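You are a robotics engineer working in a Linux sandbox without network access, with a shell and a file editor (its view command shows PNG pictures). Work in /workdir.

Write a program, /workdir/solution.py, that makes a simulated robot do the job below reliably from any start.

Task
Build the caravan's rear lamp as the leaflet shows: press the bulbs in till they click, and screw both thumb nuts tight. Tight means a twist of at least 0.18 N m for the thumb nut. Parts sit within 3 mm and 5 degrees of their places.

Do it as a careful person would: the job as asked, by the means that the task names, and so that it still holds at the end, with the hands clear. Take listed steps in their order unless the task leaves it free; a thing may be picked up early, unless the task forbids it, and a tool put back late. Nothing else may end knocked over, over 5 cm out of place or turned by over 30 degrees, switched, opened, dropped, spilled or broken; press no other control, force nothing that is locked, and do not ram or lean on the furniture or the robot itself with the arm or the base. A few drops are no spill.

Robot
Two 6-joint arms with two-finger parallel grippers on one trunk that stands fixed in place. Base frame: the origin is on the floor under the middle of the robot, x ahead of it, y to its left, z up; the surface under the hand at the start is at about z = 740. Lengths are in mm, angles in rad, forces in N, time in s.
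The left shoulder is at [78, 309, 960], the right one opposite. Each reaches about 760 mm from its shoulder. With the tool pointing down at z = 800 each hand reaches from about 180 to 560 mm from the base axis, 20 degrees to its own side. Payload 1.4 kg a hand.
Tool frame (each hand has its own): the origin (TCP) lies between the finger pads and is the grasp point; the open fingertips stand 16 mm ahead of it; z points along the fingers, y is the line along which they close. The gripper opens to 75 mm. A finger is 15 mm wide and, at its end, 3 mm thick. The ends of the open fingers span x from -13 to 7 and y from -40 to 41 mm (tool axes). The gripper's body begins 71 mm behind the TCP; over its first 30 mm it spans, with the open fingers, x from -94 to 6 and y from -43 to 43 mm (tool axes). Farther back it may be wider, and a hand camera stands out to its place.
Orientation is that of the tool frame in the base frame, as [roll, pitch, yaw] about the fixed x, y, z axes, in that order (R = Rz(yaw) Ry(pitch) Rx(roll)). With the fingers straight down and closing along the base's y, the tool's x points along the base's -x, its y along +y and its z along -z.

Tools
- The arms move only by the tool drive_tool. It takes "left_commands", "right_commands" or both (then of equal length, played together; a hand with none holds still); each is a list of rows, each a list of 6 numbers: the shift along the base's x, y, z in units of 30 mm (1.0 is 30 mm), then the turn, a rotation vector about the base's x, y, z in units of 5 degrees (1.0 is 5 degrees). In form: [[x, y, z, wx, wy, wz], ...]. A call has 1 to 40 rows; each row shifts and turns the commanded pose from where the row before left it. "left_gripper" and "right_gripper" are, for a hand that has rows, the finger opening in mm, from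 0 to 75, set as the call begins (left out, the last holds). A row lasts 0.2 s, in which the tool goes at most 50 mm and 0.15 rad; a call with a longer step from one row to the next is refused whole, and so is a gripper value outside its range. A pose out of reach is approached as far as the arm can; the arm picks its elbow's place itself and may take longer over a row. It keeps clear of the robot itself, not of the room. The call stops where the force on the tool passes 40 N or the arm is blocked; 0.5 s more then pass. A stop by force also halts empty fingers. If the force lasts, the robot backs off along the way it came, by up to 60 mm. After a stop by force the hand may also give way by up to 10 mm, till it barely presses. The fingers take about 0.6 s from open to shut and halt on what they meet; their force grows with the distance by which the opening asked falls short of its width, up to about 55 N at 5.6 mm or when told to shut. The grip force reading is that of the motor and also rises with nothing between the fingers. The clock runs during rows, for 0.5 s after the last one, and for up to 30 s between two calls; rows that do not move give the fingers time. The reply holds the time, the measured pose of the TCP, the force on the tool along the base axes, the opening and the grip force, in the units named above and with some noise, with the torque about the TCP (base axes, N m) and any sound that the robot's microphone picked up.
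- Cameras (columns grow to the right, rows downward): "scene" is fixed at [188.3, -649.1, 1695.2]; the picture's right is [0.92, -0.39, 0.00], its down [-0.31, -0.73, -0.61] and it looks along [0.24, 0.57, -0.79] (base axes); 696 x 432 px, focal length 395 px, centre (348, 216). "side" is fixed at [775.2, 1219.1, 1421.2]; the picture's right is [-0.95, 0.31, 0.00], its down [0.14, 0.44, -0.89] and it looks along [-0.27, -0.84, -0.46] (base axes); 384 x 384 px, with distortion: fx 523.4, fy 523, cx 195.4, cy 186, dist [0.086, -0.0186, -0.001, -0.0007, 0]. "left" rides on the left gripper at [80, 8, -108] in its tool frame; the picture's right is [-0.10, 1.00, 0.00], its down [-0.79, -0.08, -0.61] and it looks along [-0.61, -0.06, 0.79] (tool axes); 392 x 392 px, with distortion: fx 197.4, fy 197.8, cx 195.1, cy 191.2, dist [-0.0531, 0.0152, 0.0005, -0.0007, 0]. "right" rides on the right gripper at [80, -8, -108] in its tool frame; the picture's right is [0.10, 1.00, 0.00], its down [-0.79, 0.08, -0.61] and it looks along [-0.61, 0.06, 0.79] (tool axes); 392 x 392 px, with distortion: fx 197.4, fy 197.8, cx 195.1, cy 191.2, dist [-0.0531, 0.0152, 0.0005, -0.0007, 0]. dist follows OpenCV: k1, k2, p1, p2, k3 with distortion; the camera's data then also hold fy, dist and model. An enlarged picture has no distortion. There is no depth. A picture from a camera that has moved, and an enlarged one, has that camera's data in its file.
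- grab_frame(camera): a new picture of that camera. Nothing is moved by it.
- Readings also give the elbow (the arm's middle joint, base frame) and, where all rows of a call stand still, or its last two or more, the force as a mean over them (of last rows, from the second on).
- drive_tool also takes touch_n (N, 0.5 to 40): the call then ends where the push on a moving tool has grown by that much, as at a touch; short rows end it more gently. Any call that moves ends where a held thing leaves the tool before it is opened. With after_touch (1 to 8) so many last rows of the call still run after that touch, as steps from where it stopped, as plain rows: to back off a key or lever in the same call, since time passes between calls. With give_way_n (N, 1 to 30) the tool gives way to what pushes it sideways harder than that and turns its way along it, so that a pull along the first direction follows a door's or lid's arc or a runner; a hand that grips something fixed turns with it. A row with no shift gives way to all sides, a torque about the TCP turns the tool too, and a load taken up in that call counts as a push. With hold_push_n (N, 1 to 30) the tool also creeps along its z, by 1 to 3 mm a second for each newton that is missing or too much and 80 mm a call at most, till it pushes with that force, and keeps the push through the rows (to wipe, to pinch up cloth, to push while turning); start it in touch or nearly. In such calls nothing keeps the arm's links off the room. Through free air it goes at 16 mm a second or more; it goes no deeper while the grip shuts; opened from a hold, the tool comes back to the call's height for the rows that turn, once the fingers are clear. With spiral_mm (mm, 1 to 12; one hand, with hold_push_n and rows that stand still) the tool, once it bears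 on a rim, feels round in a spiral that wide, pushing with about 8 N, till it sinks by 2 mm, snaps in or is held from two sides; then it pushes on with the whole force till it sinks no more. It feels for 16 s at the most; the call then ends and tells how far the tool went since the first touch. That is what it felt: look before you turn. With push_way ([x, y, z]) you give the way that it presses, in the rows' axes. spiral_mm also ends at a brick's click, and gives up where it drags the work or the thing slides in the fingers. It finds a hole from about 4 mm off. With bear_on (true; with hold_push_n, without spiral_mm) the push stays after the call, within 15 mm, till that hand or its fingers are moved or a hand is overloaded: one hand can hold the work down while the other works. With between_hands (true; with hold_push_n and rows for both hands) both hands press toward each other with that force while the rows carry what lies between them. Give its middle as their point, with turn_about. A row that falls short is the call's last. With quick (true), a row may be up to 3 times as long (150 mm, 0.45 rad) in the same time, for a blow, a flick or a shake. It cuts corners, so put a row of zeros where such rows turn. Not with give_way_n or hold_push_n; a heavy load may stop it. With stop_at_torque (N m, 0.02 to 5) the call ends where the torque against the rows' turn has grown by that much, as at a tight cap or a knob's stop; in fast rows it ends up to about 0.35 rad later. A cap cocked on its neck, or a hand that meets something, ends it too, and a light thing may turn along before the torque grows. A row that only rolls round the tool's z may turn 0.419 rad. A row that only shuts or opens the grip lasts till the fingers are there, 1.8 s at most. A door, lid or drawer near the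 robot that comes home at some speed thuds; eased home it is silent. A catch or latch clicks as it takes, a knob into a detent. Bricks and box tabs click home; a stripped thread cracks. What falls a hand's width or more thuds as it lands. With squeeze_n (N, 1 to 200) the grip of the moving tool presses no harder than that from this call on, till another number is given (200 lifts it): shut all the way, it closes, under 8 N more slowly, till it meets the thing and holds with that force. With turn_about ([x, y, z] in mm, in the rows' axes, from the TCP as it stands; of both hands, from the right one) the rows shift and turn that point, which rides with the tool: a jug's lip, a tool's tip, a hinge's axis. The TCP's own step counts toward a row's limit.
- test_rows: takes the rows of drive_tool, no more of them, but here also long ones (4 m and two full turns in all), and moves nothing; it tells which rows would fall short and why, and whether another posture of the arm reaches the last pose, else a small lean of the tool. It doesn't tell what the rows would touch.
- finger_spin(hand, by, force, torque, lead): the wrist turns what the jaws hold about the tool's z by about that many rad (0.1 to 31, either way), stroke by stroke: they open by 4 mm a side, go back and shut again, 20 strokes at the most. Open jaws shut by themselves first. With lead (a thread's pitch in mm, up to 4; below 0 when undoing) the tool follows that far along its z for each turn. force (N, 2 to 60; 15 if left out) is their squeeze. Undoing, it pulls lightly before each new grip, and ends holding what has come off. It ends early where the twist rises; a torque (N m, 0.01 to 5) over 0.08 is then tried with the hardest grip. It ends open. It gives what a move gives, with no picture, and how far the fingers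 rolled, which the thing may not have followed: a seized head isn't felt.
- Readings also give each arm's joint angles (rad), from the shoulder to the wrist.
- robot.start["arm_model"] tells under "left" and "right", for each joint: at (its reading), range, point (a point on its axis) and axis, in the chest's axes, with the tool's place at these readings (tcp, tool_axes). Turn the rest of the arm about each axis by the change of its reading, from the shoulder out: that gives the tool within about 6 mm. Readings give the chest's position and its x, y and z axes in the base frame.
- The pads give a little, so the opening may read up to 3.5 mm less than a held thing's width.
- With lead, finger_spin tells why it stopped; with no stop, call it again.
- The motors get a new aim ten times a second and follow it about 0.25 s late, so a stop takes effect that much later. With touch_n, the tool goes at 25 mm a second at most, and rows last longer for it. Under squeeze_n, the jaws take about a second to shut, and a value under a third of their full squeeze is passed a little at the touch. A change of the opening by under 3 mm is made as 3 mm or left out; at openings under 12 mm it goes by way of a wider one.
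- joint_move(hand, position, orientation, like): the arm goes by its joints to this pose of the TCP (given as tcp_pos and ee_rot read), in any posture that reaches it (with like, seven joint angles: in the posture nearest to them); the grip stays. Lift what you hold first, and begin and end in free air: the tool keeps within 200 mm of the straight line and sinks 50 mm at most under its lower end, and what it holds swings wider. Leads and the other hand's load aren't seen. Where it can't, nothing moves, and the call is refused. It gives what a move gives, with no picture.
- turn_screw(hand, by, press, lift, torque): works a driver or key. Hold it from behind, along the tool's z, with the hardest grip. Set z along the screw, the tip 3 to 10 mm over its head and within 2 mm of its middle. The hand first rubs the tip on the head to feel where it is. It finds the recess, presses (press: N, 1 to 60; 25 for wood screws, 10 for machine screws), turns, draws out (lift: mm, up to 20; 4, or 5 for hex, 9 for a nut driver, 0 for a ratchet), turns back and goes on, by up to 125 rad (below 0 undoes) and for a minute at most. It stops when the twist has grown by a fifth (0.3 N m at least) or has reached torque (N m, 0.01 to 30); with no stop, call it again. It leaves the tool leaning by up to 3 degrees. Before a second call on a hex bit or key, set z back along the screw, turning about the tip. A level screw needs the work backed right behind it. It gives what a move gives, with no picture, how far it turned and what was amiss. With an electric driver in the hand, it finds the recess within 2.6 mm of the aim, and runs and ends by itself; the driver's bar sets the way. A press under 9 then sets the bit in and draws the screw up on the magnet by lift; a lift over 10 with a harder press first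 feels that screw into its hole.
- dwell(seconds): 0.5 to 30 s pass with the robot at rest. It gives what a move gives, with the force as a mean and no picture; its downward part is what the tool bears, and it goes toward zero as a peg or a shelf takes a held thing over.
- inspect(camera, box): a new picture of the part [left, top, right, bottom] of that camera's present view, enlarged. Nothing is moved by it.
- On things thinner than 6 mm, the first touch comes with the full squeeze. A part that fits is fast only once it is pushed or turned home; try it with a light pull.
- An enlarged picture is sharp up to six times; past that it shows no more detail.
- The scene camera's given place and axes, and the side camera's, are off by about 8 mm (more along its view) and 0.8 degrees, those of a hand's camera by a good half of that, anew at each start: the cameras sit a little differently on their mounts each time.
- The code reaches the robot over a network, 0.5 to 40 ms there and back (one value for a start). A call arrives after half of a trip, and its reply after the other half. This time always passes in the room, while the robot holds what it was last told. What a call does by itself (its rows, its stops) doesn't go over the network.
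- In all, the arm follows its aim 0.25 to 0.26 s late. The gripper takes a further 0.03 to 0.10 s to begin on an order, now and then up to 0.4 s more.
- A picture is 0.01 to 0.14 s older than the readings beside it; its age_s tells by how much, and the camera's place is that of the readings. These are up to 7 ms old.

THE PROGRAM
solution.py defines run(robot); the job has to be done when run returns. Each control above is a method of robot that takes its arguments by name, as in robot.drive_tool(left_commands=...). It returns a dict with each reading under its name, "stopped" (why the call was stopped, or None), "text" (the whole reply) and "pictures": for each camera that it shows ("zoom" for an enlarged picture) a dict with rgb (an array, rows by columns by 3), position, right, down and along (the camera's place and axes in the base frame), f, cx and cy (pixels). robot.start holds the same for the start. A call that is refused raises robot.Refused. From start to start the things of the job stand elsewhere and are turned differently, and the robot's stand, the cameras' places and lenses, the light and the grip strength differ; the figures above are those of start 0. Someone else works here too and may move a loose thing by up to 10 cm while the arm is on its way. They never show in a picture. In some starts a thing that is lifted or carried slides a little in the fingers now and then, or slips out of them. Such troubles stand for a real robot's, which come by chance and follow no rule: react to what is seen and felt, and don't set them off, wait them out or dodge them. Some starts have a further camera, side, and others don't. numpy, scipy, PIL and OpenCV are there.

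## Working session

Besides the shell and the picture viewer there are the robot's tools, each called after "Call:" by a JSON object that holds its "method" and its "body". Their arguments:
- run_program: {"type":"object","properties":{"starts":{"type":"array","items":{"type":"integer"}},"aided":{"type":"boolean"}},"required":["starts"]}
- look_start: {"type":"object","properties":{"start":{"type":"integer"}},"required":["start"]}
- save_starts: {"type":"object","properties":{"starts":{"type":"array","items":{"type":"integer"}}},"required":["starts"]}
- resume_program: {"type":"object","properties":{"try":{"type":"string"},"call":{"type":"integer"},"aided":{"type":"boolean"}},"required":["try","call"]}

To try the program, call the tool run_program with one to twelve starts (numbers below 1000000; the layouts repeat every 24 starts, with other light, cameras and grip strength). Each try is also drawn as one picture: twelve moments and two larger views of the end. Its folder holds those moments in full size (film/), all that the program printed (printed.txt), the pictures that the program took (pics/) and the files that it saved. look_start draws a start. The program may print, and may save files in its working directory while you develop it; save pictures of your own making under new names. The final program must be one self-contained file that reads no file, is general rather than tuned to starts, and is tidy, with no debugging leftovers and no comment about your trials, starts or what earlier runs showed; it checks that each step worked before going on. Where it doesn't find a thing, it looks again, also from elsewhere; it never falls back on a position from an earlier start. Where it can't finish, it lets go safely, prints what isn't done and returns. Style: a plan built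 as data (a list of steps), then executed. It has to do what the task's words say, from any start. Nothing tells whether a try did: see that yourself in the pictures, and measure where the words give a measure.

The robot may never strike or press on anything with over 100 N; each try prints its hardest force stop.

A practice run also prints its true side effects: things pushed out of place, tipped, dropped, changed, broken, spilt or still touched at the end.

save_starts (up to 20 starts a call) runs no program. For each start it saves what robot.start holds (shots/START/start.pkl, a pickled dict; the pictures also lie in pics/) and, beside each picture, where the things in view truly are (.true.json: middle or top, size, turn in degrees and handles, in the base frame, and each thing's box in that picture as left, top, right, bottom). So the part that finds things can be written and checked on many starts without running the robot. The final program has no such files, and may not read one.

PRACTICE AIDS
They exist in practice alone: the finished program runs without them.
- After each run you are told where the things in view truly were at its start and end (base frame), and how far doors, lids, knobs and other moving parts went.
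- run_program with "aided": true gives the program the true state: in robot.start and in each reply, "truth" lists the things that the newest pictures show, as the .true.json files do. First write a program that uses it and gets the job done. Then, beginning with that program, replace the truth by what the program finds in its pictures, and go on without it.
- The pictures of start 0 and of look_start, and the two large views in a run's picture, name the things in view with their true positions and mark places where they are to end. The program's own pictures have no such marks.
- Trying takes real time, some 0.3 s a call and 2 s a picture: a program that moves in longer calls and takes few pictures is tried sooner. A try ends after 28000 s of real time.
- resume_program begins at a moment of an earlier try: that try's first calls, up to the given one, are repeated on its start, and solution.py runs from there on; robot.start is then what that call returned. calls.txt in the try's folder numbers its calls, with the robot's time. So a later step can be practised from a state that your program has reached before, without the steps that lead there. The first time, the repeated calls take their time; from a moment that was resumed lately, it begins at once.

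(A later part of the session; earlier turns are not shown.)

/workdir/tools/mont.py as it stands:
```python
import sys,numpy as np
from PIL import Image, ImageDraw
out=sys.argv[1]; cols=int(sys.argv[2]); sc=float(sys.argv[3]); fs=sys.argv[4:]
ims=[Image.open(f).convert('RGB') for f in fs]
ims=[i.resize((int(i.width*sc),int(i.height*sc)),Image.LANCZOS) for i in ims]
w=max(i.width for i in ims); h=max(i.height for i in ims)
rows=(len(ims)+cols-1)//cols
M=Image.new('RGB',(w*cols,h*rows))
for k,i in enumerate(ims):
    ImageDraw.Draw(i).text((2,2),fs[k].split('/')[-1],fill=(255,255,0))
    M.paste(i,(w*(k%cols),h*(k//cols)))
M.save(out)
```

```bash
cd /workdir && cat tools/sh; tools/sh 036_start9 775 1180 "" 170 | head -120
```

```text
#!/bin/bash
awk -v a=$2 -v b=$3 '{n=substr($1,2)+0} n>=a && n<=b' /workdir/runs/$1/log.txt | grep -v -E "${4:-settle|travel|aim}" | sed 's/stopped in row/row/; s/; the commanded.*//' | cut -c1-${5:-125}
#775 0s move bulb [ 788.5 -406.1  747.4] 1.19 right False 36 52.41 False
#779 1058s ways [(0, 0.85)]
#779 1058s look bulb (0, array([ 2.9, -4.9,  0. ]))
#779 1058s move bulb [ 791.4 -411.   747.4] 0.86 right False 36 53.91 False
#782 1060s ways [(0, 0.83)]
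#782 1060s look bulb (0, array([ 4.5, -0.8,  0. ]))
#785 1064s STOPPED row 4 (right hand): the force on the tool passed its limit at 40 N (the readings are from after the stop)
#785 1064s TROUBLE bulb 4 in its socket row 4 (right hand): the force on the tool passed its limit at 40 N (the readings are from after the stop)
#839 1114s survey []
#839 1114s CHECKPOINT 12
#839 1114s move bulb [ 787.7 -407.7  747.4] 1.23 right False 36 52.41 False
#843 1130s ways [(0, 0.81)]
#843 1130s look bulb (0, array([ 2.3, -6.3,  0. ]))
#843 1130s move bulb [ 790.  -414.   747.4] 0.99 right False 36 53.91 False
#846 1132s ways [(0, 0.8)]
#846 1132s look bulb (0, array([ 4. , -1.1,  0. ]))
#852 1145s reached [ 1.  -0.6  7.4]
#854 1147s move bulb [ 794.  -415.1  747.4] 0.84 right False 36 53.91 False
#857 1150s ways [(0, 0.7)]
#857 1150s look bulb (0, array([ 6.1, -1. ,  0. ]))
#860 1153s STOPPED row 2 (right hand): the force on the tool passed its limit at 40 N (the readings are from after the stop)
#860 1153s TROUBLE bulb 4 in its socket row 2 (right hand): the force on the tool passed its limit at 40 N (the readings are from after the stop)
#914 1203s survey []
#914 1203s CHECKPOINT 12
#914 1203s move bulb [ 785.3 -409.7  747.4] 1.26 right False 36 52.41 False
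#918 1218s ways [(0, 0.85)]
#918 1218s look bulb (0, array([ 2.4, -4. ,  0. ]))
#918 1218s move bulb [ 787.6 -413.7  747.4] 1.01 right False 36 52.41 False
#921 1221s ways [(0, 0.84)]
#921 1221s look bulb (0, array([ 3.3, -1.1,  0. ]))
#925 1228s STOPPED row 5 (right hand): the force on the tool passed its limit at 40 N (the readings are from after the stop)
#925 1228s TROUBLE bulb 4 in its socket row 5 (right hand): the force on the tool passed its limit at 40 N (the readings are from after the stop)
#979 1278s survey []
#979 1278s CHECKPOINT 12
#979 1278s move bulb [ 782.5 -413.2  747.4] 1.07 right False 36 52.41 False
#983 1293s ways [(0, 0.87)]
#983 1293s look bulb (0, array([ 7.9, -1.3,  0. ]))
#983 1293s move bulb [ 790.3 -414.4  747.4] 0.89 right False 36 53.91 False
#986 1295s ways [(0, 0.83)]
#986 1295s look bulb (0, array([ 1.4, -0.2,  0. ]))
#992 1307s reached [1.7 2.7 1.8]
#993 1309s gripped 23.10 23.70 [0.6 0.5 2.1]
#996 1311s load bulb 0.48 41 [-0.3  0.8 -0. ] [1.5 0.5 1.3] 0.08 0.44
#998 1317s load bulb 0.54 41 [-0.1 -0.4  0. ] [-0.3  0.2  0.2] 0.25 0.73
#1000 1321s set down [-0.3  1.5 -1.8]
#1004 1326s move bulb [392.3 -75.6 747.4] 1.22 left True 43 15.39 69.00
#1008 1339s ways [(0, 0.58)]
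#1008 1339s look bulb (0, array([3.3, 7.4, 0. ]))
#1008 1339s move bulb [395.5 -68.2 747.4] 1.23 left True 43 15.39 69.00
#1011 1343s ways [(0, 0.59)]
#1011 1343s look bulb (0, array([-0.2,  0.6,  0. ]))
#1017 1355s reached [4.3 1.  1. ]
#1018 1357s gripped 23.80 31.40 [-0.1 -0.4 -0.3]
#1021 1359s load bulb 0.64 68 [-0.1 -2.3  0.2] [-2.1  0.2 -1.4] 0.24 0.75
#1024 1368s load bulb 0.20 67 [-0.   0.1  0. ] [-0.1 -0.  -0. ] 0.20 0.79
#1029 1372s lamp left 0.82 392 [-0.3  0.5 -0.5]
#1038 1392s INSERT 0 [ 6.9 -6.3  7.7] [0.0, -0.6, 2.8] [ -2.5   1.3  46.9  40.7  18.6 -26.2]
#1041 1394s load bulb 0.15 65 [ 0.   0.7 -0. ] [ 0.5 -0.   0.2] 0.10 0.82
#1046 1398s lamp left 0.86 416 [-0.5  0.5 -0.1]
#1055 1419s INSERT 1 [ -2.6 -10.5   7. ] [0.9, -3.0, 2.9] [19.2  6.8 35.8 43.8 50.8 15.4]
#1058 1421s load bulb 0.20 68 [-0.1 -0.1 -0.1] [-0.2  0.4 -0.1] 0.18 0.79
#1063 1425s lamp left 0.84 418 [-1.1 -0.1 -0.2]
#1068 1437s INSERT 2 [ 0.1 -1.6 -3.3] [1.3, -1.3, 2.7] [-2.3 25.  23.8 24.7 14.1 11.5]
#1074 1442s placed bulb 0.65 55 [ 0.1 -1.5  1.5]
#1074 1442s CHECKPOINT 13
#1082 1465s reached [-0.   0.  -4.2]
#1088 1471s HEARD snap
#1088 1471s pushed 18 [-1.   2.8 -8.4] [-2.2, -2.6, 15.0] snap
#1091 1473s STOPPED row 1 (right hand): the force on the tool passed its limit at 40 N (the readings are from after the stop)
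#1091 1473s TROUBLE bulb 4 clicked home row 1 (right hand): the force on the tool passed its limit at 40 N (the readings are from after the stop)
#1145 1525s survey []
#1145 1525s CHECKPOINT 13
#1153 1550s reached [ 0.3  1.3 -0.4]
#1165 1562s pushed 36 [ -4.9   1.7 -15.8] [0.1, 1.6, 29.1] None
#1170 1568s TROUBLE bulb 4 clicked home the bulb does not click
```

```bash
cd /workdir && head -c 600 runs/036_start9/calls.log; echo; grep -n -E "^#?(1086|1087|1088|1089|1090|1091|1092) " runs/036_start9/calls.log | cut -c1-420; cat dev/harness.py | head -90
```

```text
#776 drive_tool {'left_commands': 3, 'left_gripper': 75.0}
left joints allow a turn about the tool's z of: [2.094, -2.094]
#777 drive_tool {'right_commands': 18, 'right_gripper': 36.0}
right joints allow a turn about the tool's z of: [1.047, -0.524]
#778 drive_tool {'right_commands': 1}
right joints allow a turn about the tool's z of: [1.047, -0.524]
#780 drive_tool {'right_commands': 4, 'right_gripper': 36.0}
right joints allow a turn about the tool's z of: [0.873, -0.175]
#781 drive_tool {'right_commands': 1}
right joints allow a turn about the tool's z of: [0.873, -0.175]
#783 drive_tool {'
631:#1086 drive_tool {'right_commands': 2}
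634:#1087 drive_tool {'right_commands': 2}
637:#1088 drive_tool {'right_commands': 2}
641:#1089 joint_move {'hand': 'right', 'position': [490.1, -77.3, 799.7], 'orientation': [-3.105, 0.089, -1.981], 'like': [0.524, 1.051, 0.0, 0.955, 1.044, 1.548, -0.634]}
643:#1090 joint_move {'hand': 'right', 'position': [490.9, -79.3, 804.9], 'orientation': [-3.096, 0.087, -1.983], 'like': [0.522, 1.04, 0.0, 0.953, 1.051, 1.555, -0.634]}
645:#1091 drive_tool {'right_commands': 2, 'right_gripper': 43.0}
649:#1092 joint_move {'hand': 'right', 'position': [496.2, -76.2, 813.5], 'orientation': [-3.079, 0.108, -1.981], 'like': [0.522, 1.028, 0.0, 0.941, 1.049, 1.557, -0.635]}
import sys,os,pickle,time,numpy as np,cv2
sys.path.insert(0,'/workdir/dev'); cv2.setNumThreads(1)
import built as B
from PIL import Image
np.set_printoptions(precision=1,suppress=True,linewidth=200)
class Spy:
    def __init__(s,robot): s.r=robot; s.start=robot.start; s.Refused=robot.Refused; s.n=0; s.t=0; s.f=open('calls.log','w')
    def __getattr__(s,name):
        fn=getattr(s.r,name)
        def call(**k):
            r=fn(**k); s.n+=1; s.t=r.get('time_s',s.t)
            if name!='inspect':
                s.f.write(f"#{s.n} {name} { {a:(len(b) if 'commands' in a else b) for a,b in k.items()} }\n"+'\n'.join(l for l in r['text'].split('\n') if not l.startswith(('left_','right_','chest','time_s')))+'\n'); s.f.flush()
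                if r.get('stopped'): note('STOPPED',r['stopped'])
                if r.get('heard'): note('HEARD',r['heard'])
            return r
        return call
SPY=None; LOG=open('log.txt','w')
def note(*a,show=None,keep=None,shots=None,raw=None):
    if raw:
        for v in getattr(raw[0],'views',raw[:1]): v.cues={}
        os.makedirs('o',exist_ok=True); pickle.dump((a[1],raw),open(f'o/{SPY.n:04d}_{a[0]}.pkl','wb'))
    if shots and a[1]:
        for s in shots:
            for v in s.views: v.cues={}
        pickle.dump(shots,open(f'shots_{SPY.n}.pkl','wb'))
    if a[0]=='CHECK': return save(a[1],a[2])
    if keep:
        arm,thing,bench=keep; C=B.inv(arm.camera())@thing.T; v=arm.close_up(B.moved(C,B.outside(thing.kind)),15)
        os.makedirs('o',exist_ok=True); pickle.dump(dict(v=v,C=C,kind=thing.kind.name,screens=bench.screens(arm,thing)),open(f'o/{SPY.n:04d}_left.pkl','wb'))
    fmt=lambda x: f'{x:.2f}' if isinstance(x,(float,np.floating)) else str(x)
    LOG.write(f'#{SPY.n} {SPY.t:.0f}s '+' '.join(map(fmt,a))+'\n'); LOG.flush()
    if show:
        views,shape,T,screens=show; v=views[0]; k=330/v.rgb.shape[1]; im=cv2.resize(v.rgb,None,fx=k,fy=k,interpolation=cv2.INTER_CUBIC)
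        for s,X,n in v.edges(shape,T,list(screens),3/k):
            for p in v.pixels(X): im[int(p[1]*k),int(p[0]*k)]=(0,255,0)
        os.makedirs('o',exist_ok=True); Image.fromarray(im).save(f'o/{SPY.n:04d}_{a[0]}.png')
B.note=note
def named():
    d={k:v for k,v in vars(B).items() if isinstance(v,B.Kind)}; d['STAND']=B.STAND; d['STAND.kind']=B.STAND.kind; d['spy']=SPY; d.update({f'{k.name}{i}':g for k,gs in B.GRIPS.items() if not k.righter for i,g in enumerate(gs)}); d['UNSEEN']=B.UNSEEN; d.update({f'fallen{i}':k for i,k in enumerate(B.FALLEN_NUTS)}); return d
def save(bench,tag):
    ids={id(v):k for k,v in named().items()}
    class P(pickle.Pickler):
        def persistent_id(s,o): return ids.get(id(o))
    for a in bench.arms: a.frame.cues={}; a.reply={k:v for k,v in a.reply.items() if k!='pictures'}
    P(open(f'state_{SPY.n}.pkl','wb')).dump((bench,tag)); note('CHECKPOINT',tag if isinstance(tag,(str,int,float)) else tag[0])
def load(run,n):
    d=named()
    class U(pickle.Unpickler):
        def persistent_load(s,k): return d[k]
    bench,tag=U(open(f'/workdir/runs/{run}/state_{n}.pkl','rb')).load(); SPY.n=n; c=bench.calibration
    for h,a in c.arms.items(): a.errors=c.state[c.slices[h]]; a.clicked=False; a.grasp=getattr(a,'grasp',None)
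    return bench,tag
def begin(robot):
    global SPY; SPY=Spy(robot); return SPY
```

```bash
cd /workdir && cat src/h_grasps.py
```

```text
# ---------------------------------------------------------------- choosing grasps


@dataclass(eq=False)
class Grip:
    """A family of tool poses in a part's frame, which differ in lean and in depth."""
    poses: np.ndarray
    cost: np.ndarray
    spins: np.ndarray    # turns of the part that leave the grip as it is
    least: float         # the opening with the part in the fingers lies between least and most
    most: float
    opening: float
    squeeze: float
    fits: bool = True    # whether the part can be fitted to the lamp from this grip
    margin: float = 1.0  # share of the usual distance that the hand keeps from the table and from its limits


def grip_on(middles, leans, depths, spins, width, opening, squeeze, fits=True):
    """Middles are poses whose y is the closing line; the part's middle lies depth beyond the TCP."""
    choices = list(itertools.product(middles, leans, depths))
    poses = [middle @ pose(R=leaning(0, lean * DEG)) @ pose([2, 0, -depth]) for middle, lean, depth in choices]
    cost = [abs(lean) / 150 + (depth - min(depths)) / 40 + fits * abs(middle[0, 3]) / 300 for middle, lean, depth in choices]
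    return Grip(np.array(poses), np.array(cost), pose(R=turn(2, np.array(spins) * DEG)),
                width - 4.5, width + 3, opening, squeeze, fits)


def stretch_on(kind, points, yaws, askew, tilt, least, opening):
    """Grips by the very fingertips, aslant by up to askew and tilt, for parts at the end of the arm's reach."""
    x, depth, lean, slant, skew, yaw, k = (a.ravel() for a in np.meshgrid(
        (-3, 1, 6), (9, 11.5, 13.5), range(20, 70, 2), range(-tilt, tilt + 1, 8),
        np.linspace(-askew, askew, 5 if askew else 1), yaws, range(len(points))))
    R = turn(2, (yaw + skew) * DEG) @ turn(0, slant * DEG) @ leaning(0, lean * DEG)
    poses = inv(kind.rest) @ pose(np.array(points)[k], R) @ pose(np.c_[x, 0 * x, -depth])
    cost = (skew / 40) ** 2 + (slant / 40) ** 2 + (depth - 9) ** 2 / 20 + (x - 2) ** 2 / 60
    return Grip(poses, cost / 3, pose()[None], least, opening - 2, opening, 25, False, 0.0)


def middle(x=0.0, z=0.0, yaw=0.0):
    return pose([x, 0, z], turn(2, yaw * DEG))


ROUND, HALF, QUARTERS = range(0, 360, 10), (0, 180), range(0, 360, 90)
LEANS = range(-20, 55, 4)
GRIPS = {
    REFLECTOR: [grip_on([middle(0, 12)], range(-12, 25, 4), (5, 8), ROUND, 46, 64, 25),
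                grip_on([middle(0, 12)], range(28, 55, 4), (5, 8, 11), ROUND, 46, 64, 25, fits=False)],
    NUT: [grip_on([middle(0, 11)], LEANS, (7, 10), ROUND, 28, 46, 30)],
    BULB: [grip_on([middle(0, GLASS)], range(-135, 136, 3), (6, 8, 10), ROUND, 25, 43, 30)],
    FRAME: [grip_on([middle(x, 7) for x in range(-80, 81, 20)], range(-20, 21, 4), (11, 12.5, 14), HALF, 71.5, 75, 55),
            grip_on([middle(149.5, z, yaw) for yaw in (-90, 90) for z in (7, 9, 11)], LEANS, (12,), HALF, 57, 73, 55, fits=False)],
    **{kind: [grip_on([middle(0, 38, yaw) for yaw in (0, 90)], LEANS, (0,), HALF, 56, 75, 25)] for kind in LENSES},
}
UPRIGHT = grip_on([middle(0, GLASS)], range(0, 25, 4), (6, 8, 10), ROUND, 25, 43, 35)
BAD = -9.0


def righting_grip():
    """Grips across a fallen nut, from all sides, in which the pads cover most of its knurl."""
    leans = [quarter + lean for quarter in QUARTERS for lean in (0, 20, *range(37, 54, 2), 70)]
    grip = grip_on([middle(x, z) for x in (-3, 0, 3) for z in (6.5, 12)], leans, (10, 13), ROUND, 28, 46, 30, fits=False)
    knurl = moved(inv(grip.poses), np.outer(np.arange(5, 16), UP))
    cover = ((abs(knurl[..., 0] - FINGERTIPS[0]) < 7.5) & (knurl[..., 2] < FINGERTIPS[2])).mean(1)
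    return replace(grip, poses=grip.poses[cover > 0.5], cost=1 - cover[cover > 0.5])


GRIPS.update(dict.fromkeys(FALLEN_NUTS, [righting_grip()]))


def stretches(kind):
    if kind.righter:
        return []
    if kind is BULB:
        return [stretch_on(kind, [(0, 0, 12.6)], HALF, 48, 32, 18, 36),
                stretch_on(kind, [(-27, 0, 9)], HALF, 36, 32, 9, 28),
                stretch_on(kind, [(-10.5, 0, 11)], (-90, 90), 16, 8, 36, 60)]
    if kind is FRAME:
        return [stretch_on(kind, [(x, 0, 8) for x in (-150, 150)], HALF, 24, 0, 30, 60)]
    if kind in LENSES:
        return [stretch_on(kind, [(0, 0, 45)], QUARTERS, 20, 8, 50, 75)]
    return [stretch_on(kind, [(0, 0, 18 if kind is REFLECTOR else 13)], range(0, 360, 15), 0, 16, GRIPS[kind][0].least, GRIPS[kind][0].opening - 6)]


def rate(arm, grip, T, things, lift):
    """For a part at T, the merit of each of the grip's poses at its best spin, and the poses so spun."""
    spun = grip.spins[:, None] @ grip.poses
    tools, merit = T @ spun, np.full(spun.shape[:2], BAD)
    able, slack = (tools[..., 2, 2] < -0.3) & (abs(tools[..., 2, 1]) < 0.85), np.zeros(merit.shape)
    slack[able] = arm.slack(tools[able]) + STRETCH * (1 - grip.margin)
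    able = slack > 0.02
    if grip.margin:
        able[able] = arm.slack(raised(tools[able], lift)) > 0
    points = hand_points(arm.hand, grip.opening)
    tips = points[:, 2] > -30
    able[able] = np.minimum(headroom(tools[able], points[tips]) - 1.2 * grip.margin,
                            headroom(tools[able], points[~tips]) + 3 - 8 * grip.margin) > 0
    if able.any():
        room = np.minimum(clearance(tools[able], points, things, 20.0), headroom(tools[able], points[~tips]) + 6 - 6 * grip.margin)
        merit[able] = np.where(room > 2.5, np.sqrt(abs(room) / 20) + np.sqrt(np.minimum(slack[able], 0.4) / 0.4), BAD)
    best = merit.argmax(0), np.arange(len(grip.poses))
    return merit[best] - grip.cost, spun[best]


@dataclass
class Move:
    """Take a part by the tool pose take (in its frame) and set it down at place, where that pose is put."""
    merit: float
    arm: Arm
    grip: Grip
    take: np.ndarray
    put: np.ndarray = None
    place: np.ndarray = None
    rights: bool = False


def ratings(arms, kind, T, things, lift=25):
    return {(arm, grip): rate(arm, grip, T, things, lift) for arm in arms for grip in GRIPS[kind]}


def best_move(here, there, place):
    moves = []
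    for (arm, grip), (merit, puts) in there.items():
        both = np.minimum(here[arm, grip][0], merit) + 0.2 * (here[arm, grip][0] + merit)
        k = both.argmax()
        moves.append(Move(both[k], arm, grip, here[arm, grip][1][k], puts[k], place))
    return max(moves, key=lambda move: move.merit)


def free_places(kind, things, number):
    """Random places on the table with room for this kind of part."""
    n = 40 * number
    places = pose(np.c_[RANDOM.uniform(260, 620, n), RANDOM.uniform(-480, 480, n), np.full(n, TABLE)],
                  turn(2, RANDOM.uniform(0, 2 * np.pi, n))) @ kind.rest
    return places[clearance(places, outside(kind), things) > 22][:number]


@functools.cache
def outside(kind):
    return skin([block(2 * half[0], 2 * half[1], (at[2] - half[2], at[2] + half[2]), at[:2]) if not corner
                 else drum(2 * corner, (at[2] - half[2], at[2] + half[2]), at[:2]) for at, half, corner in kind.lumps], 14)


def chance_to_right(arms, kind, place, things):
    """The merit of the best grip from which a part lying there could be turned further toward upright."""
    if kind.righter is None:
        return np.inf
    grip = GRIPS[kind][0]
    up = (kind.righter.rest @ grip.spins[:, None] @ grip.poses)[..., 2, :3]
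    apt = ((up[..., 2] < -0.64) & (abs(up[..., 1]) < 0.2) & (up[..., 0] < 0.68)).any(0)
    return max(rate(arm, grip, place, things, 25)[0][apt].max() for arm in arms)


def righting_move(arms, thing, things):
    """The move that turns a fallen part toward upright, or else brings it where that can be done; or None."""
    others, kind, best = [t for t in things if t is not thing], thing.kind, Move(BAD, None, None, None)
    here = ratings(arms, kind, thing.T, others)
    for lies in (kind.righter, kind):
        for place in free_places(lies, others, 50) if lies is kind or chance_to_right(arms, kind, thing.T, others) > -1 else ():
            move = best_move(here, ratings(arms, kind, place, others), place)
            if move.merit > best.merit:
                move.merit, move.rights = min(move.merit, chance_to_right(arms, lies, place, others)), lies is not kind
                best = max(best, move, key=lambda move: move.merit)
            if best.merit > 1.6:
                break
        if best.merit > -1:
            return best
    return None


def next_move(arms, thing, goal, things, lift):
    """The move to the goal, or else the first of two by way of a place on the table; None if there is neither."""
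    if thing.kind.righter:
        return righting_move(arms, thing, things)
    others = [t for t in things if t is not thing]
    here = ratings(arms, thing.kind, thing.T, others)
    there = {key: value for key, value in ratings(arms, thing.kind, goal, others, lift).items() if key[1].fits}
    best = best_move(here, there, goal)
    most, ceiling = best.merit, min(best_move(here, here, None).merit, best_move(there, there, None).merit)
    for tried, place in enumerate(free_places(thing.kind, others, 200)):
        if ceiling < 0 or most > ceiling - (0.6 if tried < 40 else 1.2) and most > 0:
            break
        via = ratings(arms, thing.kind, place, others)
        first = best_move(here, via, place)
        merit = min(first.merit, best_move(via, there, goal).merit) - 0.3
        if merit > most:
            best, most = first, merit
    return best if most > -1 else None


def first_hold(arms, thing, things):
    """Any move that gets hold of the thing, so as to bring it nearer; None if there is none."""
    others, moves = [t for t in things if t is not thing], []
    for grip, arm in itertools.product(GRIPS[thing.kind] + stretches(thing.kind), arms):
        merit, takes = rate(arm, grip, thing.T, others, 25)
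        moves.append(Move(merit.max(), arm, grip, takes[merit.argmax()]))
    best = max(moves, key=lambda move: move.merit)
    return best if best.merit > -1 else None


def spare_place(arm, things):
    """The move that puts the arm's load, as it is held, on the table well within reach."""
    held, moves = replace(arm.grasp, poses=inv(arm.hold)[None], cost=np.zeros(1)), []
    for place in free_places(arm.load.kind, things, 600):
        (merit,), (put,) = rate(arm, held, raised(place, 4), things, 25)
        merit -= abs(norm((place[:3, 3] - waist(arm.hand))[:2]) - 400) / 200
        moves.append(Move(merit, arm, arm.grasp, None, put, place))
    return max(moves, key=lambda move: move.merit)
```

```bash
cd /workdir && sed -n 628,656p runs/036_start9/calls.log | cut -c1-400; ls runs/036_start9; grep -n -E "^ *(108[6-9]|109[0-2])\b" runs/036_start9/calls.txt | cut -c1-400
```

```text
#1085 drive_tool {'right_commands': 2}
right joints allow a turn about the tool's z of: [2.793, -1.396]
stops so far: 3, the hardest at 40 N
#1086 drive_tool {'right_commands': 2}
right joints allow a turn about the tool's z of: [2.793, -1.396]
stops so far: 3, the hardest at 40 N
#1087 drive_tool {'right_commands': 2}
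right joints allow a turn about the tool's z of: [2.793, -1.396]
stops so far: 3, the hardest at 40 N
#1088 drive_tool {'right_commands': 2}
right joints allow a turn about the tool's z of: [2.793, -1.396]
heard: snap
stops so far: 3, the hardest at 40 N
#1089 joint_move {'hand': 'right', 'position': [490.1, -77.3, 799.7], 'orientation': [-3.105, 0.089, -1.981], 'like': [0.524, 1.051, 0.0, 0.955, 1.044, 1.548, -0.634]}
stops so far: 3, the hardest at 40 N
#1090 joint_move {'hand': 'right', 'position': [490.9, -79.3, 804.9], 'orientation': [-3.096, 0.087, -1.983], 'like': [0.522, 1.04, 0.0, 0.953, 1.051, 1.555, -0.634]}
stops so far: 3, the hardest at 40 N
#1091 drive_tool {'right_commands': 2, 'right_gripper': 43.0}
right joints allow a turn about the tool's z of: [2.793, -1.396]
stops so far: 4, the hardest at 40 N
stopped in row 1 (right hand): the force on the tool passed its limit at 40 N (the readings are from after the stop); the commanded pose is now the measured one
#1092 joint_move {'hand': 'right', 'position': [496.2, -76.2, 813.5], 'orientation': [-3.079, 0.108, -1.981], 'like': [0.522, 1.028, 0.0, 0.941, 1.049, 1.557, -0.635]}
stops so far: 4, the hardest at 40 N
#1093 drive_tool {'right_commands': 2, 'right_gripper': 52.6}
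right joints allow a turn about the tool's z of: [2.793, -1.396]
stops so far: 4, the hardest at 40 N
#1094 drive_tool {'right_commands': 4}
right joints allow a turn about the tool's z of: [2.793, -1.396]
stops so far: 4, the hardest at 40 N
calls.log
calls.txt
film
film.png
log.txt
o
pics
printed.txt
solution.py
state_1074.pkl
state_1145.pkl
state_1220.pkl
state_1293.pkl
state_1365.pkl
state_1438.pkl
state_839.pkl
state_914.pkl
state_979.pkl
1086:1086 1469.3 s drive_tool
1087:1087 1470.2 s drive_tool
1088:1088 1471.1 s drive_tool
1089:1089 1471.9 s joint_move
1090:1090 1472.6 s joint_move
1091:1091 1473.3 s drive_tool
1092:1092 1474.1 s joint_move
```

```bash
cd /workdir && cat src/g_finding.py; cat src/f_kit.py
```

```text
# ---------------------------------------------------------------- finding things on the table

CELL = 2.5
XS, YS = np.arange(190, 880, CELL), np.arange(-680, 680, CELL)


class Shot:
    """Pictures taken from one place, with the colours in them told against the table's wood."""

    def __init__(self, arm, views, screens=()):
        self.views, self.camera, self.gripper = views, arm.camera(), arm.screens()
        self.plans = {}
        table = placed([block(640, 1300, (-1, 0), (540, 0))], inv(self.camera) @ on_table(0, 0))
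        wood = np.vstack([v.rgb[v.mask(table) & ~v.mask([*self.gripper, *screens], 8)] for v in views] + [[(150, 130, 105)]])
        wood = wood[wood[:, 2] < 0.9 * wood[:, 0]] + 8.0
        self.wood = np.exp(np.median(np.log(wood), 0))

    def screens(self, things):
        return self.gripper + [b for thing in things for b in placed(thing.kind.shape, inv(self.camera) @ thing.T)]

    def tint(self, view, name):
        """From -1 to 1: how clearly each pixel has this colour."""
        r, g, b = cv2.split(np.log((cv2.GaussianBlur(view.rgb.astype(np.float32), (0, 0), 1) + 8) / self.wood))
        dark, red, blue = (-0.55 - np.maximum(r, g)) / 0.15, r - g, b - g
        tests = {"dark": [dark, (blue - red) / 0.04], "pale": [-dark, (blue - red - 0.06) / 0.04],
                 "red": [(red - 0.25) / 0.1, (blue + 0.15) / 0.08], "orange": [(red - 0.2) / 0.1, -(blue + 0.15) / 0.08],
                 "brass": [(-0.25 - blue) / 0.1, (0.32 - red) / 0.08]}
        return np.clip(np.min(tests[name], 0), -1, 1).astype(np.float32)

    def votes(self, kind, things):
        """The kind's colour on a plan of the table, and how much each cell of it counts."""
        X = moved(inv(self.camera), np.stack([*np.meshgrid(XS, YS, indexing="ij"),
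                                              np.full((len(XS), len(YS)), TABLE + kind.level)], -1).reshape(-1, 3))
        X = X.reshape(len(XS), len(YS), 3)
        total, weight, screens = 0, 0, self.screens(things)
        for view in self.views:
            p = np.where(X[..., 2:] > 10, view.pixels(X) - 0.5, -9).astype(np.float32)
            shown = cv2.remap((~view.mask(screens, 3) & ~view.mask(self.gripper, 8)).astype(np.float32), p, None, cv2.INTER_NEAREST)
            shown *= np.minimum(1, (400 / norm(X, axis=2)) ** 3)
            total, weight = total + shown * cv2.remap(self.tint(view, kind.tint), p, None, cv2.INTER_LINEAR), weight + shown
        return total, weight


def footprint(kind, yaw):
    """Weights on the plan: up where the thing covers the table, down on a band round it."""
    T = pose(R=turn(2, yaw)) @ kind.rest
    half = int(max(norm(moved(T, solid.points)[:, :2], axis=1).max() for solid in kind.shape) / CELL) + 8
    inside, behind = np.zeros((2, 2 * half + 1, 2 * half + 1), np.uint8)
    for solid in kind.shape:
        hull = cv2.convexHull((8 * (moved(T, solid.points)[:, 1::-1] / CELL + half)).astype(np.int32))
        cv2.fillConvexPoly(inside if solid.cue else behind, hull, 1, shift=3)
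    band = (cv2.distanceTransform(1 - inside, cv2.DIST_L2, 3) < 6) & (inside + behind == 0)
    return (inside / inside.sum() - band / band.sum()).astype(np.float32) / 2


def likely_places(shots, kind, things, yaws=None):
    """Where the plan looks most like this kind, best first: score and pose on the table."""
    total, weight = np.sum([shot.votes(kind, things) for shot in shots], 0)
    plan = np.where(weight > 0.05, total / np.maximum(weight, 0.05), -0.3).astype(np.float32)
    if yaws is None:
        yaws = np.arange(0, max(kind.period, 1), 3 if kind is FRAME else 15) * DEG
    scores = np.array([cv2.filter2D(plan, -1, footprint(kind, yaw), borderType=cv2.BORDER_REPLICATE) for yaw in yaws])
    best = scores.max(0)
    while best.max() > 0.2:
        i, j = np.unravel_index(best.argmax(), best.shape)
        yield best[i, j], on_table(XS[i], YS[j], yaws[scores[:, i, j].argmax()])
        best[max(i - 8, 0):i + 9, max(j - 8, 0):j + 9] = 0


def settle_on(shot, kind, places, things, level=8, yaw=10):
    """The best fit of a thing lying on the table, from these first guesses."""
    screens, doubt = shot.screens(things), carried(spread(0.3, yaw, level, 0.7), kind.rest)
    fits = [fit(shot.views, kind.shape, inv(shot.camera) @ T @ kind.rest, doubt, screens, 12) for T in places]
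    best = max(fits, key=lambda f: f.share)
    T = shot.camera @ best.T @ inv(kind.rest)
    return on_table(*T[:2, 3], yaw_of(T)), best


def in_sight(shot, kind, T, things):
    """The share of the thing that the shot should show, and how clearly that part has its colour."""
    body, screens = placed([s for s in kind.shape if s.cue], inv(shot.camera) @ T), shot.screens(things)
    shown, colour, whole = 0, 0, 1
    for view in shot.views:
        mask = view.mask(body) & ~view.mask(screens, 2)
        if mask.sum() > shown:
            shown, colour = mask.sum(), shot.tint(view, kind.tint)[mask].mean()
            points = np.vstack([view.corners(solid, B) for solid, B in body])
            whole = max(view.mask(body).sum(), shown)
            p = view.pixels(points)
            whole /= max(((p > 0) & (p < view.size)).all(1).mean(), 0.05)
    return shown / whole, colour, shown


def lens_turn(shot, kind, T, things):
    """The lens's place turned so that its flanges lie where they are seen, and how clearly."""
    screens, merits = shot.screens(things), [15.0, 0.0]
    for quarter in (0, 1):
        C = inv(shot.camera) @ T @ pose(R=turn(2, quarter * np.pi / 2))
        for view in shot.views:
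            flanges = view.mask(placed(kind.shape[1:], C)) & ~view.mask(screens + placed(LENS_BODY, C), 1)
            merits[quarter] += shot.tint(view, kind.tint)[flanges].sum() * (C[2, 3] / view.f) ** 2
    return T @ pose(R=turn(2, np.argmax(merits) * np.pi / 2)), abs(merits[0] - merits[1])


def first_turns(kind):
    """The turns about the vertical from which to fit a part that may have fallen any way (degrees)."""
    return range(0, max(kind.period, 1), 30) if kind.righter else [0]


def confirm(shots, kind, T, things):
    """The thing of this kind near the place T, if the clearest shots bear it out."""
    sights = [in_sight(shot, kind, T @ kind.rest, things) for shot in shots]
    order = np.argsort([-share ** 4 * np.sqrt(pixels) for share, _, pixels in sights])
    turns = range(0, 90, 15) if kind in LENSES else first_turns(kind)
    best, most = None, 0.0
    for shot in [shots[i] for i in order[:3] if sights[i][0] > 0.3]:
        place, found = settle_on(shot, kind, [T @ pose(R=turn(2, a * DEG)) for a in turns], things)
        colour = in_sight(shot, kind, place @ kind.rest, things)[1]
        if colour > 0.5 and found.share > 0.4 and colour * found.share > most and found.count > 10:
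            best, most = place, colour * found.share
        if most > 0.6:
            break
    if best is None:
        return None
    if kind in LENSES:
        best = max((lens_turn(shot, kind, best, things) for shot in shots), key=lambda answer: answer[1])[0]
    return Thing(kind, best @ kind.rest)


def measure(shot, thing, things):
    """From a close shot, the way in which a thing lies on the table and its pose; None if it is not there."""
    kind, screens, ways = thing.kind, shot.screens(things), []
    flat = inv(shot.camera) @ thing.T @ inv(kind.rest)
    for way in ways_to_lie(kind):
        doubt = carried(spread(0.4 if way.name == NUT.name else 0.2, 8, 5, 0.5), way.rest)
        for angle in first_turns(way):
            guess = flat @ pose(R=turn(2, angle * DEG)) @ way.rest
            found = seek(shot.views, way.shape, guess, doubt, screens, 0.75, 1 if angle else 8)
            T = shot.camera @ found.T @ inv(way.rest)
            T = on_table(*T[:2, 3], yaw_of(T)) @ way.rest
            if way in LENSES:
                T = lens_turn(shot, way, T, things)[0]
            if found.share > (0.5 if way.name == NUT.name else 0.4) and found.count > 12 and in_sight(shot, way, T, things)[1] > 0:
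                ways.append((found.share - 0.05 * (way is not kind), way, T))
    note("ways", [(ways_to_lie(kind).index(w[1]), round(float(w[0]), 2)) for w in sorted(ways, key=lambda w: -w[0])[:4]])
    return max(ways, key=lambda way: way[0])[1:] if ways else None


def count(kind, things):
    return sum(thing.kind.name == kind.name for thing in things)


def find_things(shots, things):
    """Add to the list whatever of the kit is missing from it and shows in these shots."""
    for kind in LOOSE:
        yaws = np.arange(-12, 13, 2) * DEG if kind is LEAFLET else None
        for _ in range(kind.number - count(kind, things)):
            places = itertools.islice(likely_places(shots, kind, things, yaws), 6)
            found = (confirm(shots, way, T, things) for score, T in places if score > 0.35 for way in ways_to_lie(kind))
            thing = next((thing for thing in found if thing and stands_free(thing, things)), None)
            if thing is None:
                break
            things.append(thing)


def stands_free(thing, things):
    cores = np.array([middle for middle, _, _ in thing.kind.lumps[:1]])
    return thing.kind is LEAFLET or clearance(thing.T[None], cores, [t for t in things if t.kind is not FRAME])[0] > 6


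# ---------------------------------------------------------------- the kit


@dataclass(eq=False)
class Kind:
    name: str
    number: int
    shape: list          # what the cameras see
    lumps: list          # what the hands keep clear of
    tint: str            # its colour against the table
    level: float         # the height at which that colour is sought
    period: float        # the turn about the vertical after which it looks much the same (degrees; 0: any)
    rest: np.ndarray = field(default_factory=pose)      # how it lies on the table
    righter: object = None                              # if it has fallen over: the kind that is one move nearer upright

    def outline(self):
        """The shape for pictures with any background."""
        shape = [copy.copy(solid) for solid in self.shape]
        for solid in shape:
            solid.cue, solid.glossy = solid.cue and "any", False
        return shape


@dataclass(eq=False)
class Thing:
    kind: Kind
    T: np.ndarray
    fitted: bool = False
    fast: bool = False


def lens_kind(colour, number, cue, tint):
    shape = [block(55.6, 55.6, (0, 57.6), rounding=2.6, cue=cue, glossy=True)]
    shape += [block(55, 4, (0, 3.8), (0, y), cue=cue) for y in (-29.8, 29.8)]
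    return Kind(colour + " lens", number, shape, [lump(56, 56, (0, 58)), lump(56, 64, (0, 4))], tint, 32, 90)


BASE = Kind("lamp base", 1, LAMP, [lump(96, 364, (0, DECK)), lump(50, 236, (0, PAD_TOP))]
            + [lump(20, 20, (0, SOCKET_TOP), (0, y), 10) for y in SOCKETS]
            + [lump(14, 14, (0, STUD_TOP), (0, y), 7) for y in STUDS], "dark", DECK, 180)
LEAFLET = Kind("leaflet", 1, [block(110, 420, (-1, 0), (55, 0), cue="grey"), block(225, 424, (-1, 4), (212, 0))],
               [lump(325, 420, (-150, 0), (162, 0))], "pale", 12, 360, pose(R=turn(1, -55 * DEG)))
FRAME = Kind("frame", 1, [block(258, 6.6, (0.2, 11.1), (0, y), cue="dark") for y in (-32.2, 32.2)]
             + [block(7.5, 70, (0.2, 11.1), (x, 0), cue="dark") for x in (-125.2, 125.2)]
             + [block(55, 35.5, (0, 11.2), (x, 0), cue="dark") for x in (-149.4, 149.4)],
             [lump(259, 72, (0, 12)), lump(356, 36, (0, 12))], "dark", 6, 180)
HOLDER = Kind("bulb holder", 1, [block(43.6, 135.5, (0, 15.6), cue="dark")], [lump(44, 136, (0, 16))], "dark", 8, 180)
ORANGE, RED = lens_kind("orange", 1, "red", "orange"), lens_kind("red", 2, "red", "red")
WHITE = lens_kind("white", 1, "grey", "pale")
LENS_BODY = [block(56, 56, (0, 58))]
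REFLECTOR = Kind("reflector", 4, [drum(45.3, (22.2,), cue="grey"), drum(45, (0, 21))],
                 [lump(46, 46, (0, 22), corner=23)], "pale", 22, 0)
NUT = Kind("thumb nut", 2, [rings([(16, 4.5), (27.9, 6), (27.9, 15), (26.4, 16)], cue="warm"),
                            drum(16, (0, 4.5), cue="any", weight=0.7),
                            *(drum(6.9, (z,), cue="any", weight=3) for z in (0, 16))],
           [lump(28, 28, (0, 16), corner=14)], "brass", 11, 0)
GLASS = 33.5         # the middle of a bulb's glass, above its foot
BULB = Kind("bulb", 4, [rings([(15, 19.9), (24.5, 28.1), (24.9, GLASS), (24.2, 38.1), (13.5, 44.2), (8, 45.4)], cue="grey"),
                        drum(14.8, (0, 19.9), cue="grey")],
            [lump(25, 25, (21, 46), corner=12.5), lump(15, 15, (0, 21), corner=7.5)], "pale", 11, 360,
            pose([0, 0, 12.6], turn(1, 81 * DEG)) @ pose([0, 0, -GLASS]))
LENSES = (RED, ORANGE, WHITE)
LOOSE = (LEAFLET, FRAME, HOLDER, RED, ORANGE, WHITE, REFLECTOR, NUT, BULB)
STAND = Thing(Kind("robot's stand", 1, [block(400, 1200, (0, 160))], [lump(440, 1200, (0, 180))], "dark", 0, 0),
              on_table(-40, 0))
UNSEEN = Thing(Kind("table before it is looked over", 1, [], [lump(2000, 2000, (0, 60)), lump(600, 2000, (0, 280), (1000, 0))],
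                    "dark", 0, 0), on_table(0, 0))


def fallen(righter, tilt):
    """The thumb nut as it lies when tilted so."""
    R = turn(1, tilt * DEG)
    low = (np.vstack([solid.points for solid in NUT.shape]) @ R[2]).min()
    return replace(NUT, rest=pose([-10 * R[0, 2], 0, -low], R), period=360 * (tilt < 180), righter=righter)


NUT_ON_SIDE = fallen(NUT, 90)
FALLEN_NUTS = (fallen(NUT_ON_SIDE, 180), NUT_ON_SIDE, fallen(NUT, 45))


def ways_to_lie(kind):
    return (NUT, *FALLEN_NUTS) if kind.name == NUT.name else (kind,)
```

```bash
cd /workdir && python tools/mont.py /tmp/m.png 4 0.9 runs/036_start9/o/0779_look.png runs/036_start9/o/0782_look.png runs/036_start9/o/0843_look.png runs/036_start9/o/0846_look.png runs/036_start9/o/0857_look.png runs/036_start9/o/0921_look.png runs/036_start9/o/0983_look.png runs/036_start9/o/0986_look.png; cat src/b_vision.py | sed -n 95,224p
```

```text
        X = C[a] + (C[b] - C[a]) * u[:, None]
        n = (P[b] - P[a])[:, ::-1] * [1, -1] / length[k, None]
        N = np.c_[n, -(n * X[:, :2]).sum(1) / X[:, 2]]
        X = X + solid.rounding * N / norm(N, axis=1)[:, None]
        p = self.pixels(X)
        inside = ((p > 3) & (p < self.size - 3)).all(1)
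        return X[inside], n[inside]

    def edges(self, shape, T, screens, step=5):
        """The unhidden outline of each of the shape's bodies that has a cue."""
        bodies = [(b, B) for b, B in placed(shape, T) + screens if b.faces is not None]
        bounds = [self.bounds(b, B) for b, B in bodies]
        for solid in shape:
            if solid.cue:
                X, n = self.outline(solid, T, step)
                p, shown = self.pixels(X), np.ones(len(X), bool)
                for (body, B), (low, high) in zip(bodies, bounds):
                    near = shown & ((p > low) & (p < high)).all(1)
                    if body is not solid and near.any():
                        shown[near] = ~body.hides(B, X[near])
                if shown.any():
                    yield solid, X[shown], n[shown]

    def bounds(self, solid, T):
        C = self.corners(solid, T)
        if len(C) == 0:
            return np.inf, -np.inf
        p, pad = self.pixels(C), 2 * solid.rounding * self.f / C[:, 2].min()
        return p.min(0) - pad, p.max(0) + pad

    def mask(self, bodies, grow=0):
        mask = np.zeros(self.rgb.shape[:2], np.uint8)
        for solid, T in bodies:
            C = self.corners(solid, T)
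            if len(C):
                hull = cv2.convexHull((self.pixels(C) * 4 - 2).astype(np.int32))
                cv2.fillConvexPoly(mask, hull, 1, shift=2)
                rim = int(2 * (grow + solid.rounding * self.f / C[:, 2].mean()))
                if rim:
                    cv2.polylines(mask, [hull], True, 1, rim, shift=2)
        return mask > 0

    def feel(self, cue, p, n, reach):
        """How far along n from the pixels p the cue drops most sharply, and by how much."""
        s = np.arange(-reach - 1, reach + 1.01, 0.5)
        side = np.array([-1.5, 0, 1.5])[:, None, None] * n[:, ::-1] * [-1, 1]
        q = ((p + side)[:, :, None] + n[:, None] * s[:, None] - 0.5).astype(np.float32).reshape(-1, len(s), 2)
        profile = cv2.remap(self.cue(cue), q, None, cv2.INTER_LINEAR, borderMode=cv2.BORDER_REPLICATE)
        profile = profile.reshape(3, len(p), len(s), -1).mean(0)
        drop = profile[:, :-2] - profile[:, 2:]
        drop = drop[..., 0] if drop.shape[2] == 1 else norm(drop, axis=2)
        peak = (drop[:, 1:-1] >= drop[:, :-2]) & (drop[:, 1:-1] > drop[:, 2:])
        merit = peak * np.sqrt(np.maximum(drop[:, 1:-1], 0)) * np.exp(-0.5 * (s[2:-2] / reach) ** 2)
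        i, j = np.arange(len(p)), merit.argmax(1) + 1
        a, b, c = drop[i, j - 1], drop[i, j], drop[i, j + 1]
        return s[j + 1] + 0.25 * (a - c) / np.minimum(a - 2 * b + c, -1e-6), b * (merit.max(1) > 0)


CUES = {
    "dark": lambda r, g, b: -(r + g + b) / 3,
    "light": lambda r, g, b: (r + g + b) / 3,
    "slate": lambda r, g, b: b - r - g / 2,
    "brass": lambda r, g, b: r - b,
    "grey": lambda r, g, b: 130 * np.log((b + 8) / (r + 8)),
    "warm": lambda r, g, b: 80 * np.log((r + 8) / (b + 8)),
    "red": lambda r, g, b: 80 * np.log((r + 8) / (g + 8)),
    "any": lambda r, g, b: cv2.merge([(r + g + b) / 4, r - g, g - b]),
}


@dataclass
class Fit:
    T: np.ndarray        # the thing in the camera's frame
    info: np.ndarray     # what the edges tell about its six-vector
    share: float         # share of the outline that lies on an edge
    count: int           # outline points looked at


def spread(tilt, yaw, level, height):
    """Covariance of a pose from its uncertainties in degrees and mm."""
    return np.diag(np.square([tilt * DEG, tilt * DEG, yaw * DEG, level, level, height]))


def carried(doubt, T):
    """The same covariance for a frame that lies at T in the old one."""
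    A = slopes(lambda x: log(inv(T) @ exp(x) @ T), np.zeros(6))
    return A @ doubt @ A.T


def fit(views, shape, guess, doubt, screens=(), reach=8, start=None):
    """Shift a shape, posed in the camera's frame, till its outline lies on the pictures' edges.

    Beside the pose it solves for how far all edges seem swollen, so that blur does not pass for nearness."""
    T, prior = guess if start is None else start, np.diag([0.0] * 6 + [10.0])
    prior[:6, :6] = inv(doubt)
    finest = max(view.f for view in views)
    for span in [s for s in (24, 24, 16, 16, 12, 12, 8, 8, 5, 5, 3, 3, 2, 2) if s <= reach]:
        rows = [np.zeros((0, 10))]
        for view in views:
            width = max(2, round(span * view.f / finest))
            for solid, X, n in view.edges(shape, T, list(screens), 5 if span <= 3 else 8):
                miss, contrast = view.feel(solid.cue, view.pixels(X), n, width)
                N = view.f * np.c_[n, -(n * X[:, :2]).sum(1) / X[:, 2]] / X[:, 2:] @ T[:3, :3]
                rows.append(np.c_[np.cross(moved(inv(T), X), N), N, view.f / X[:, 2] * (span <= 3), miss,
                                  np.clip((contrast - 1) / 3, 0, 1), np.full(len(X), solid.weight)])
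        rows = np.vstack(rows)
        J, miss, sharp, weight = rows[:, :7], rows[:, 7], rows[:, 8], rows[:, 9]
        x, drift = np.zeros(7), np.r_[log(inv(guess) @ T), 0]
        for scale in (1.0, 0.7, 0.5, 0.35, 0.35):
            w = sharp * weight / (1 + ((miss - J @ x) / (span * scale)) ** 2) ** 2
            info = (J.T * w) @ J
            x = np.linalg.solve(info + prior, (J.T * w) @ miss - prior @ drift)
        T = T @ exp(x[:6])
    share = (weight * sharp * (abs(miss - J @ x) < 1.1)).sum() / max(weight.sum(), 1e-9)
    return Fit(T, info[:6, :6] - np.outer(info[:6, 6], info[6, :6]) / (info[6, 6] + prior[6, 6]), share, len(miss))


def seek(views, shape, guess, doubt, screens, good, tries=20):
    """The same from scattered first guesses, till one of them is good."""
    best = None
    for attempt in range(tries):
        start = guess @ exp(RANDOM.multivariate_normal(np.zeros(6), doubt) * (attempt > 0))
        found = fit(views, shape, guess, doubt, screens, 12, start)
        if best is None or found.share * np.sqrt(found.count) > best.share * np.sqrt(best.count):
            best = found
        if best.share > good:
            break
    return best
```

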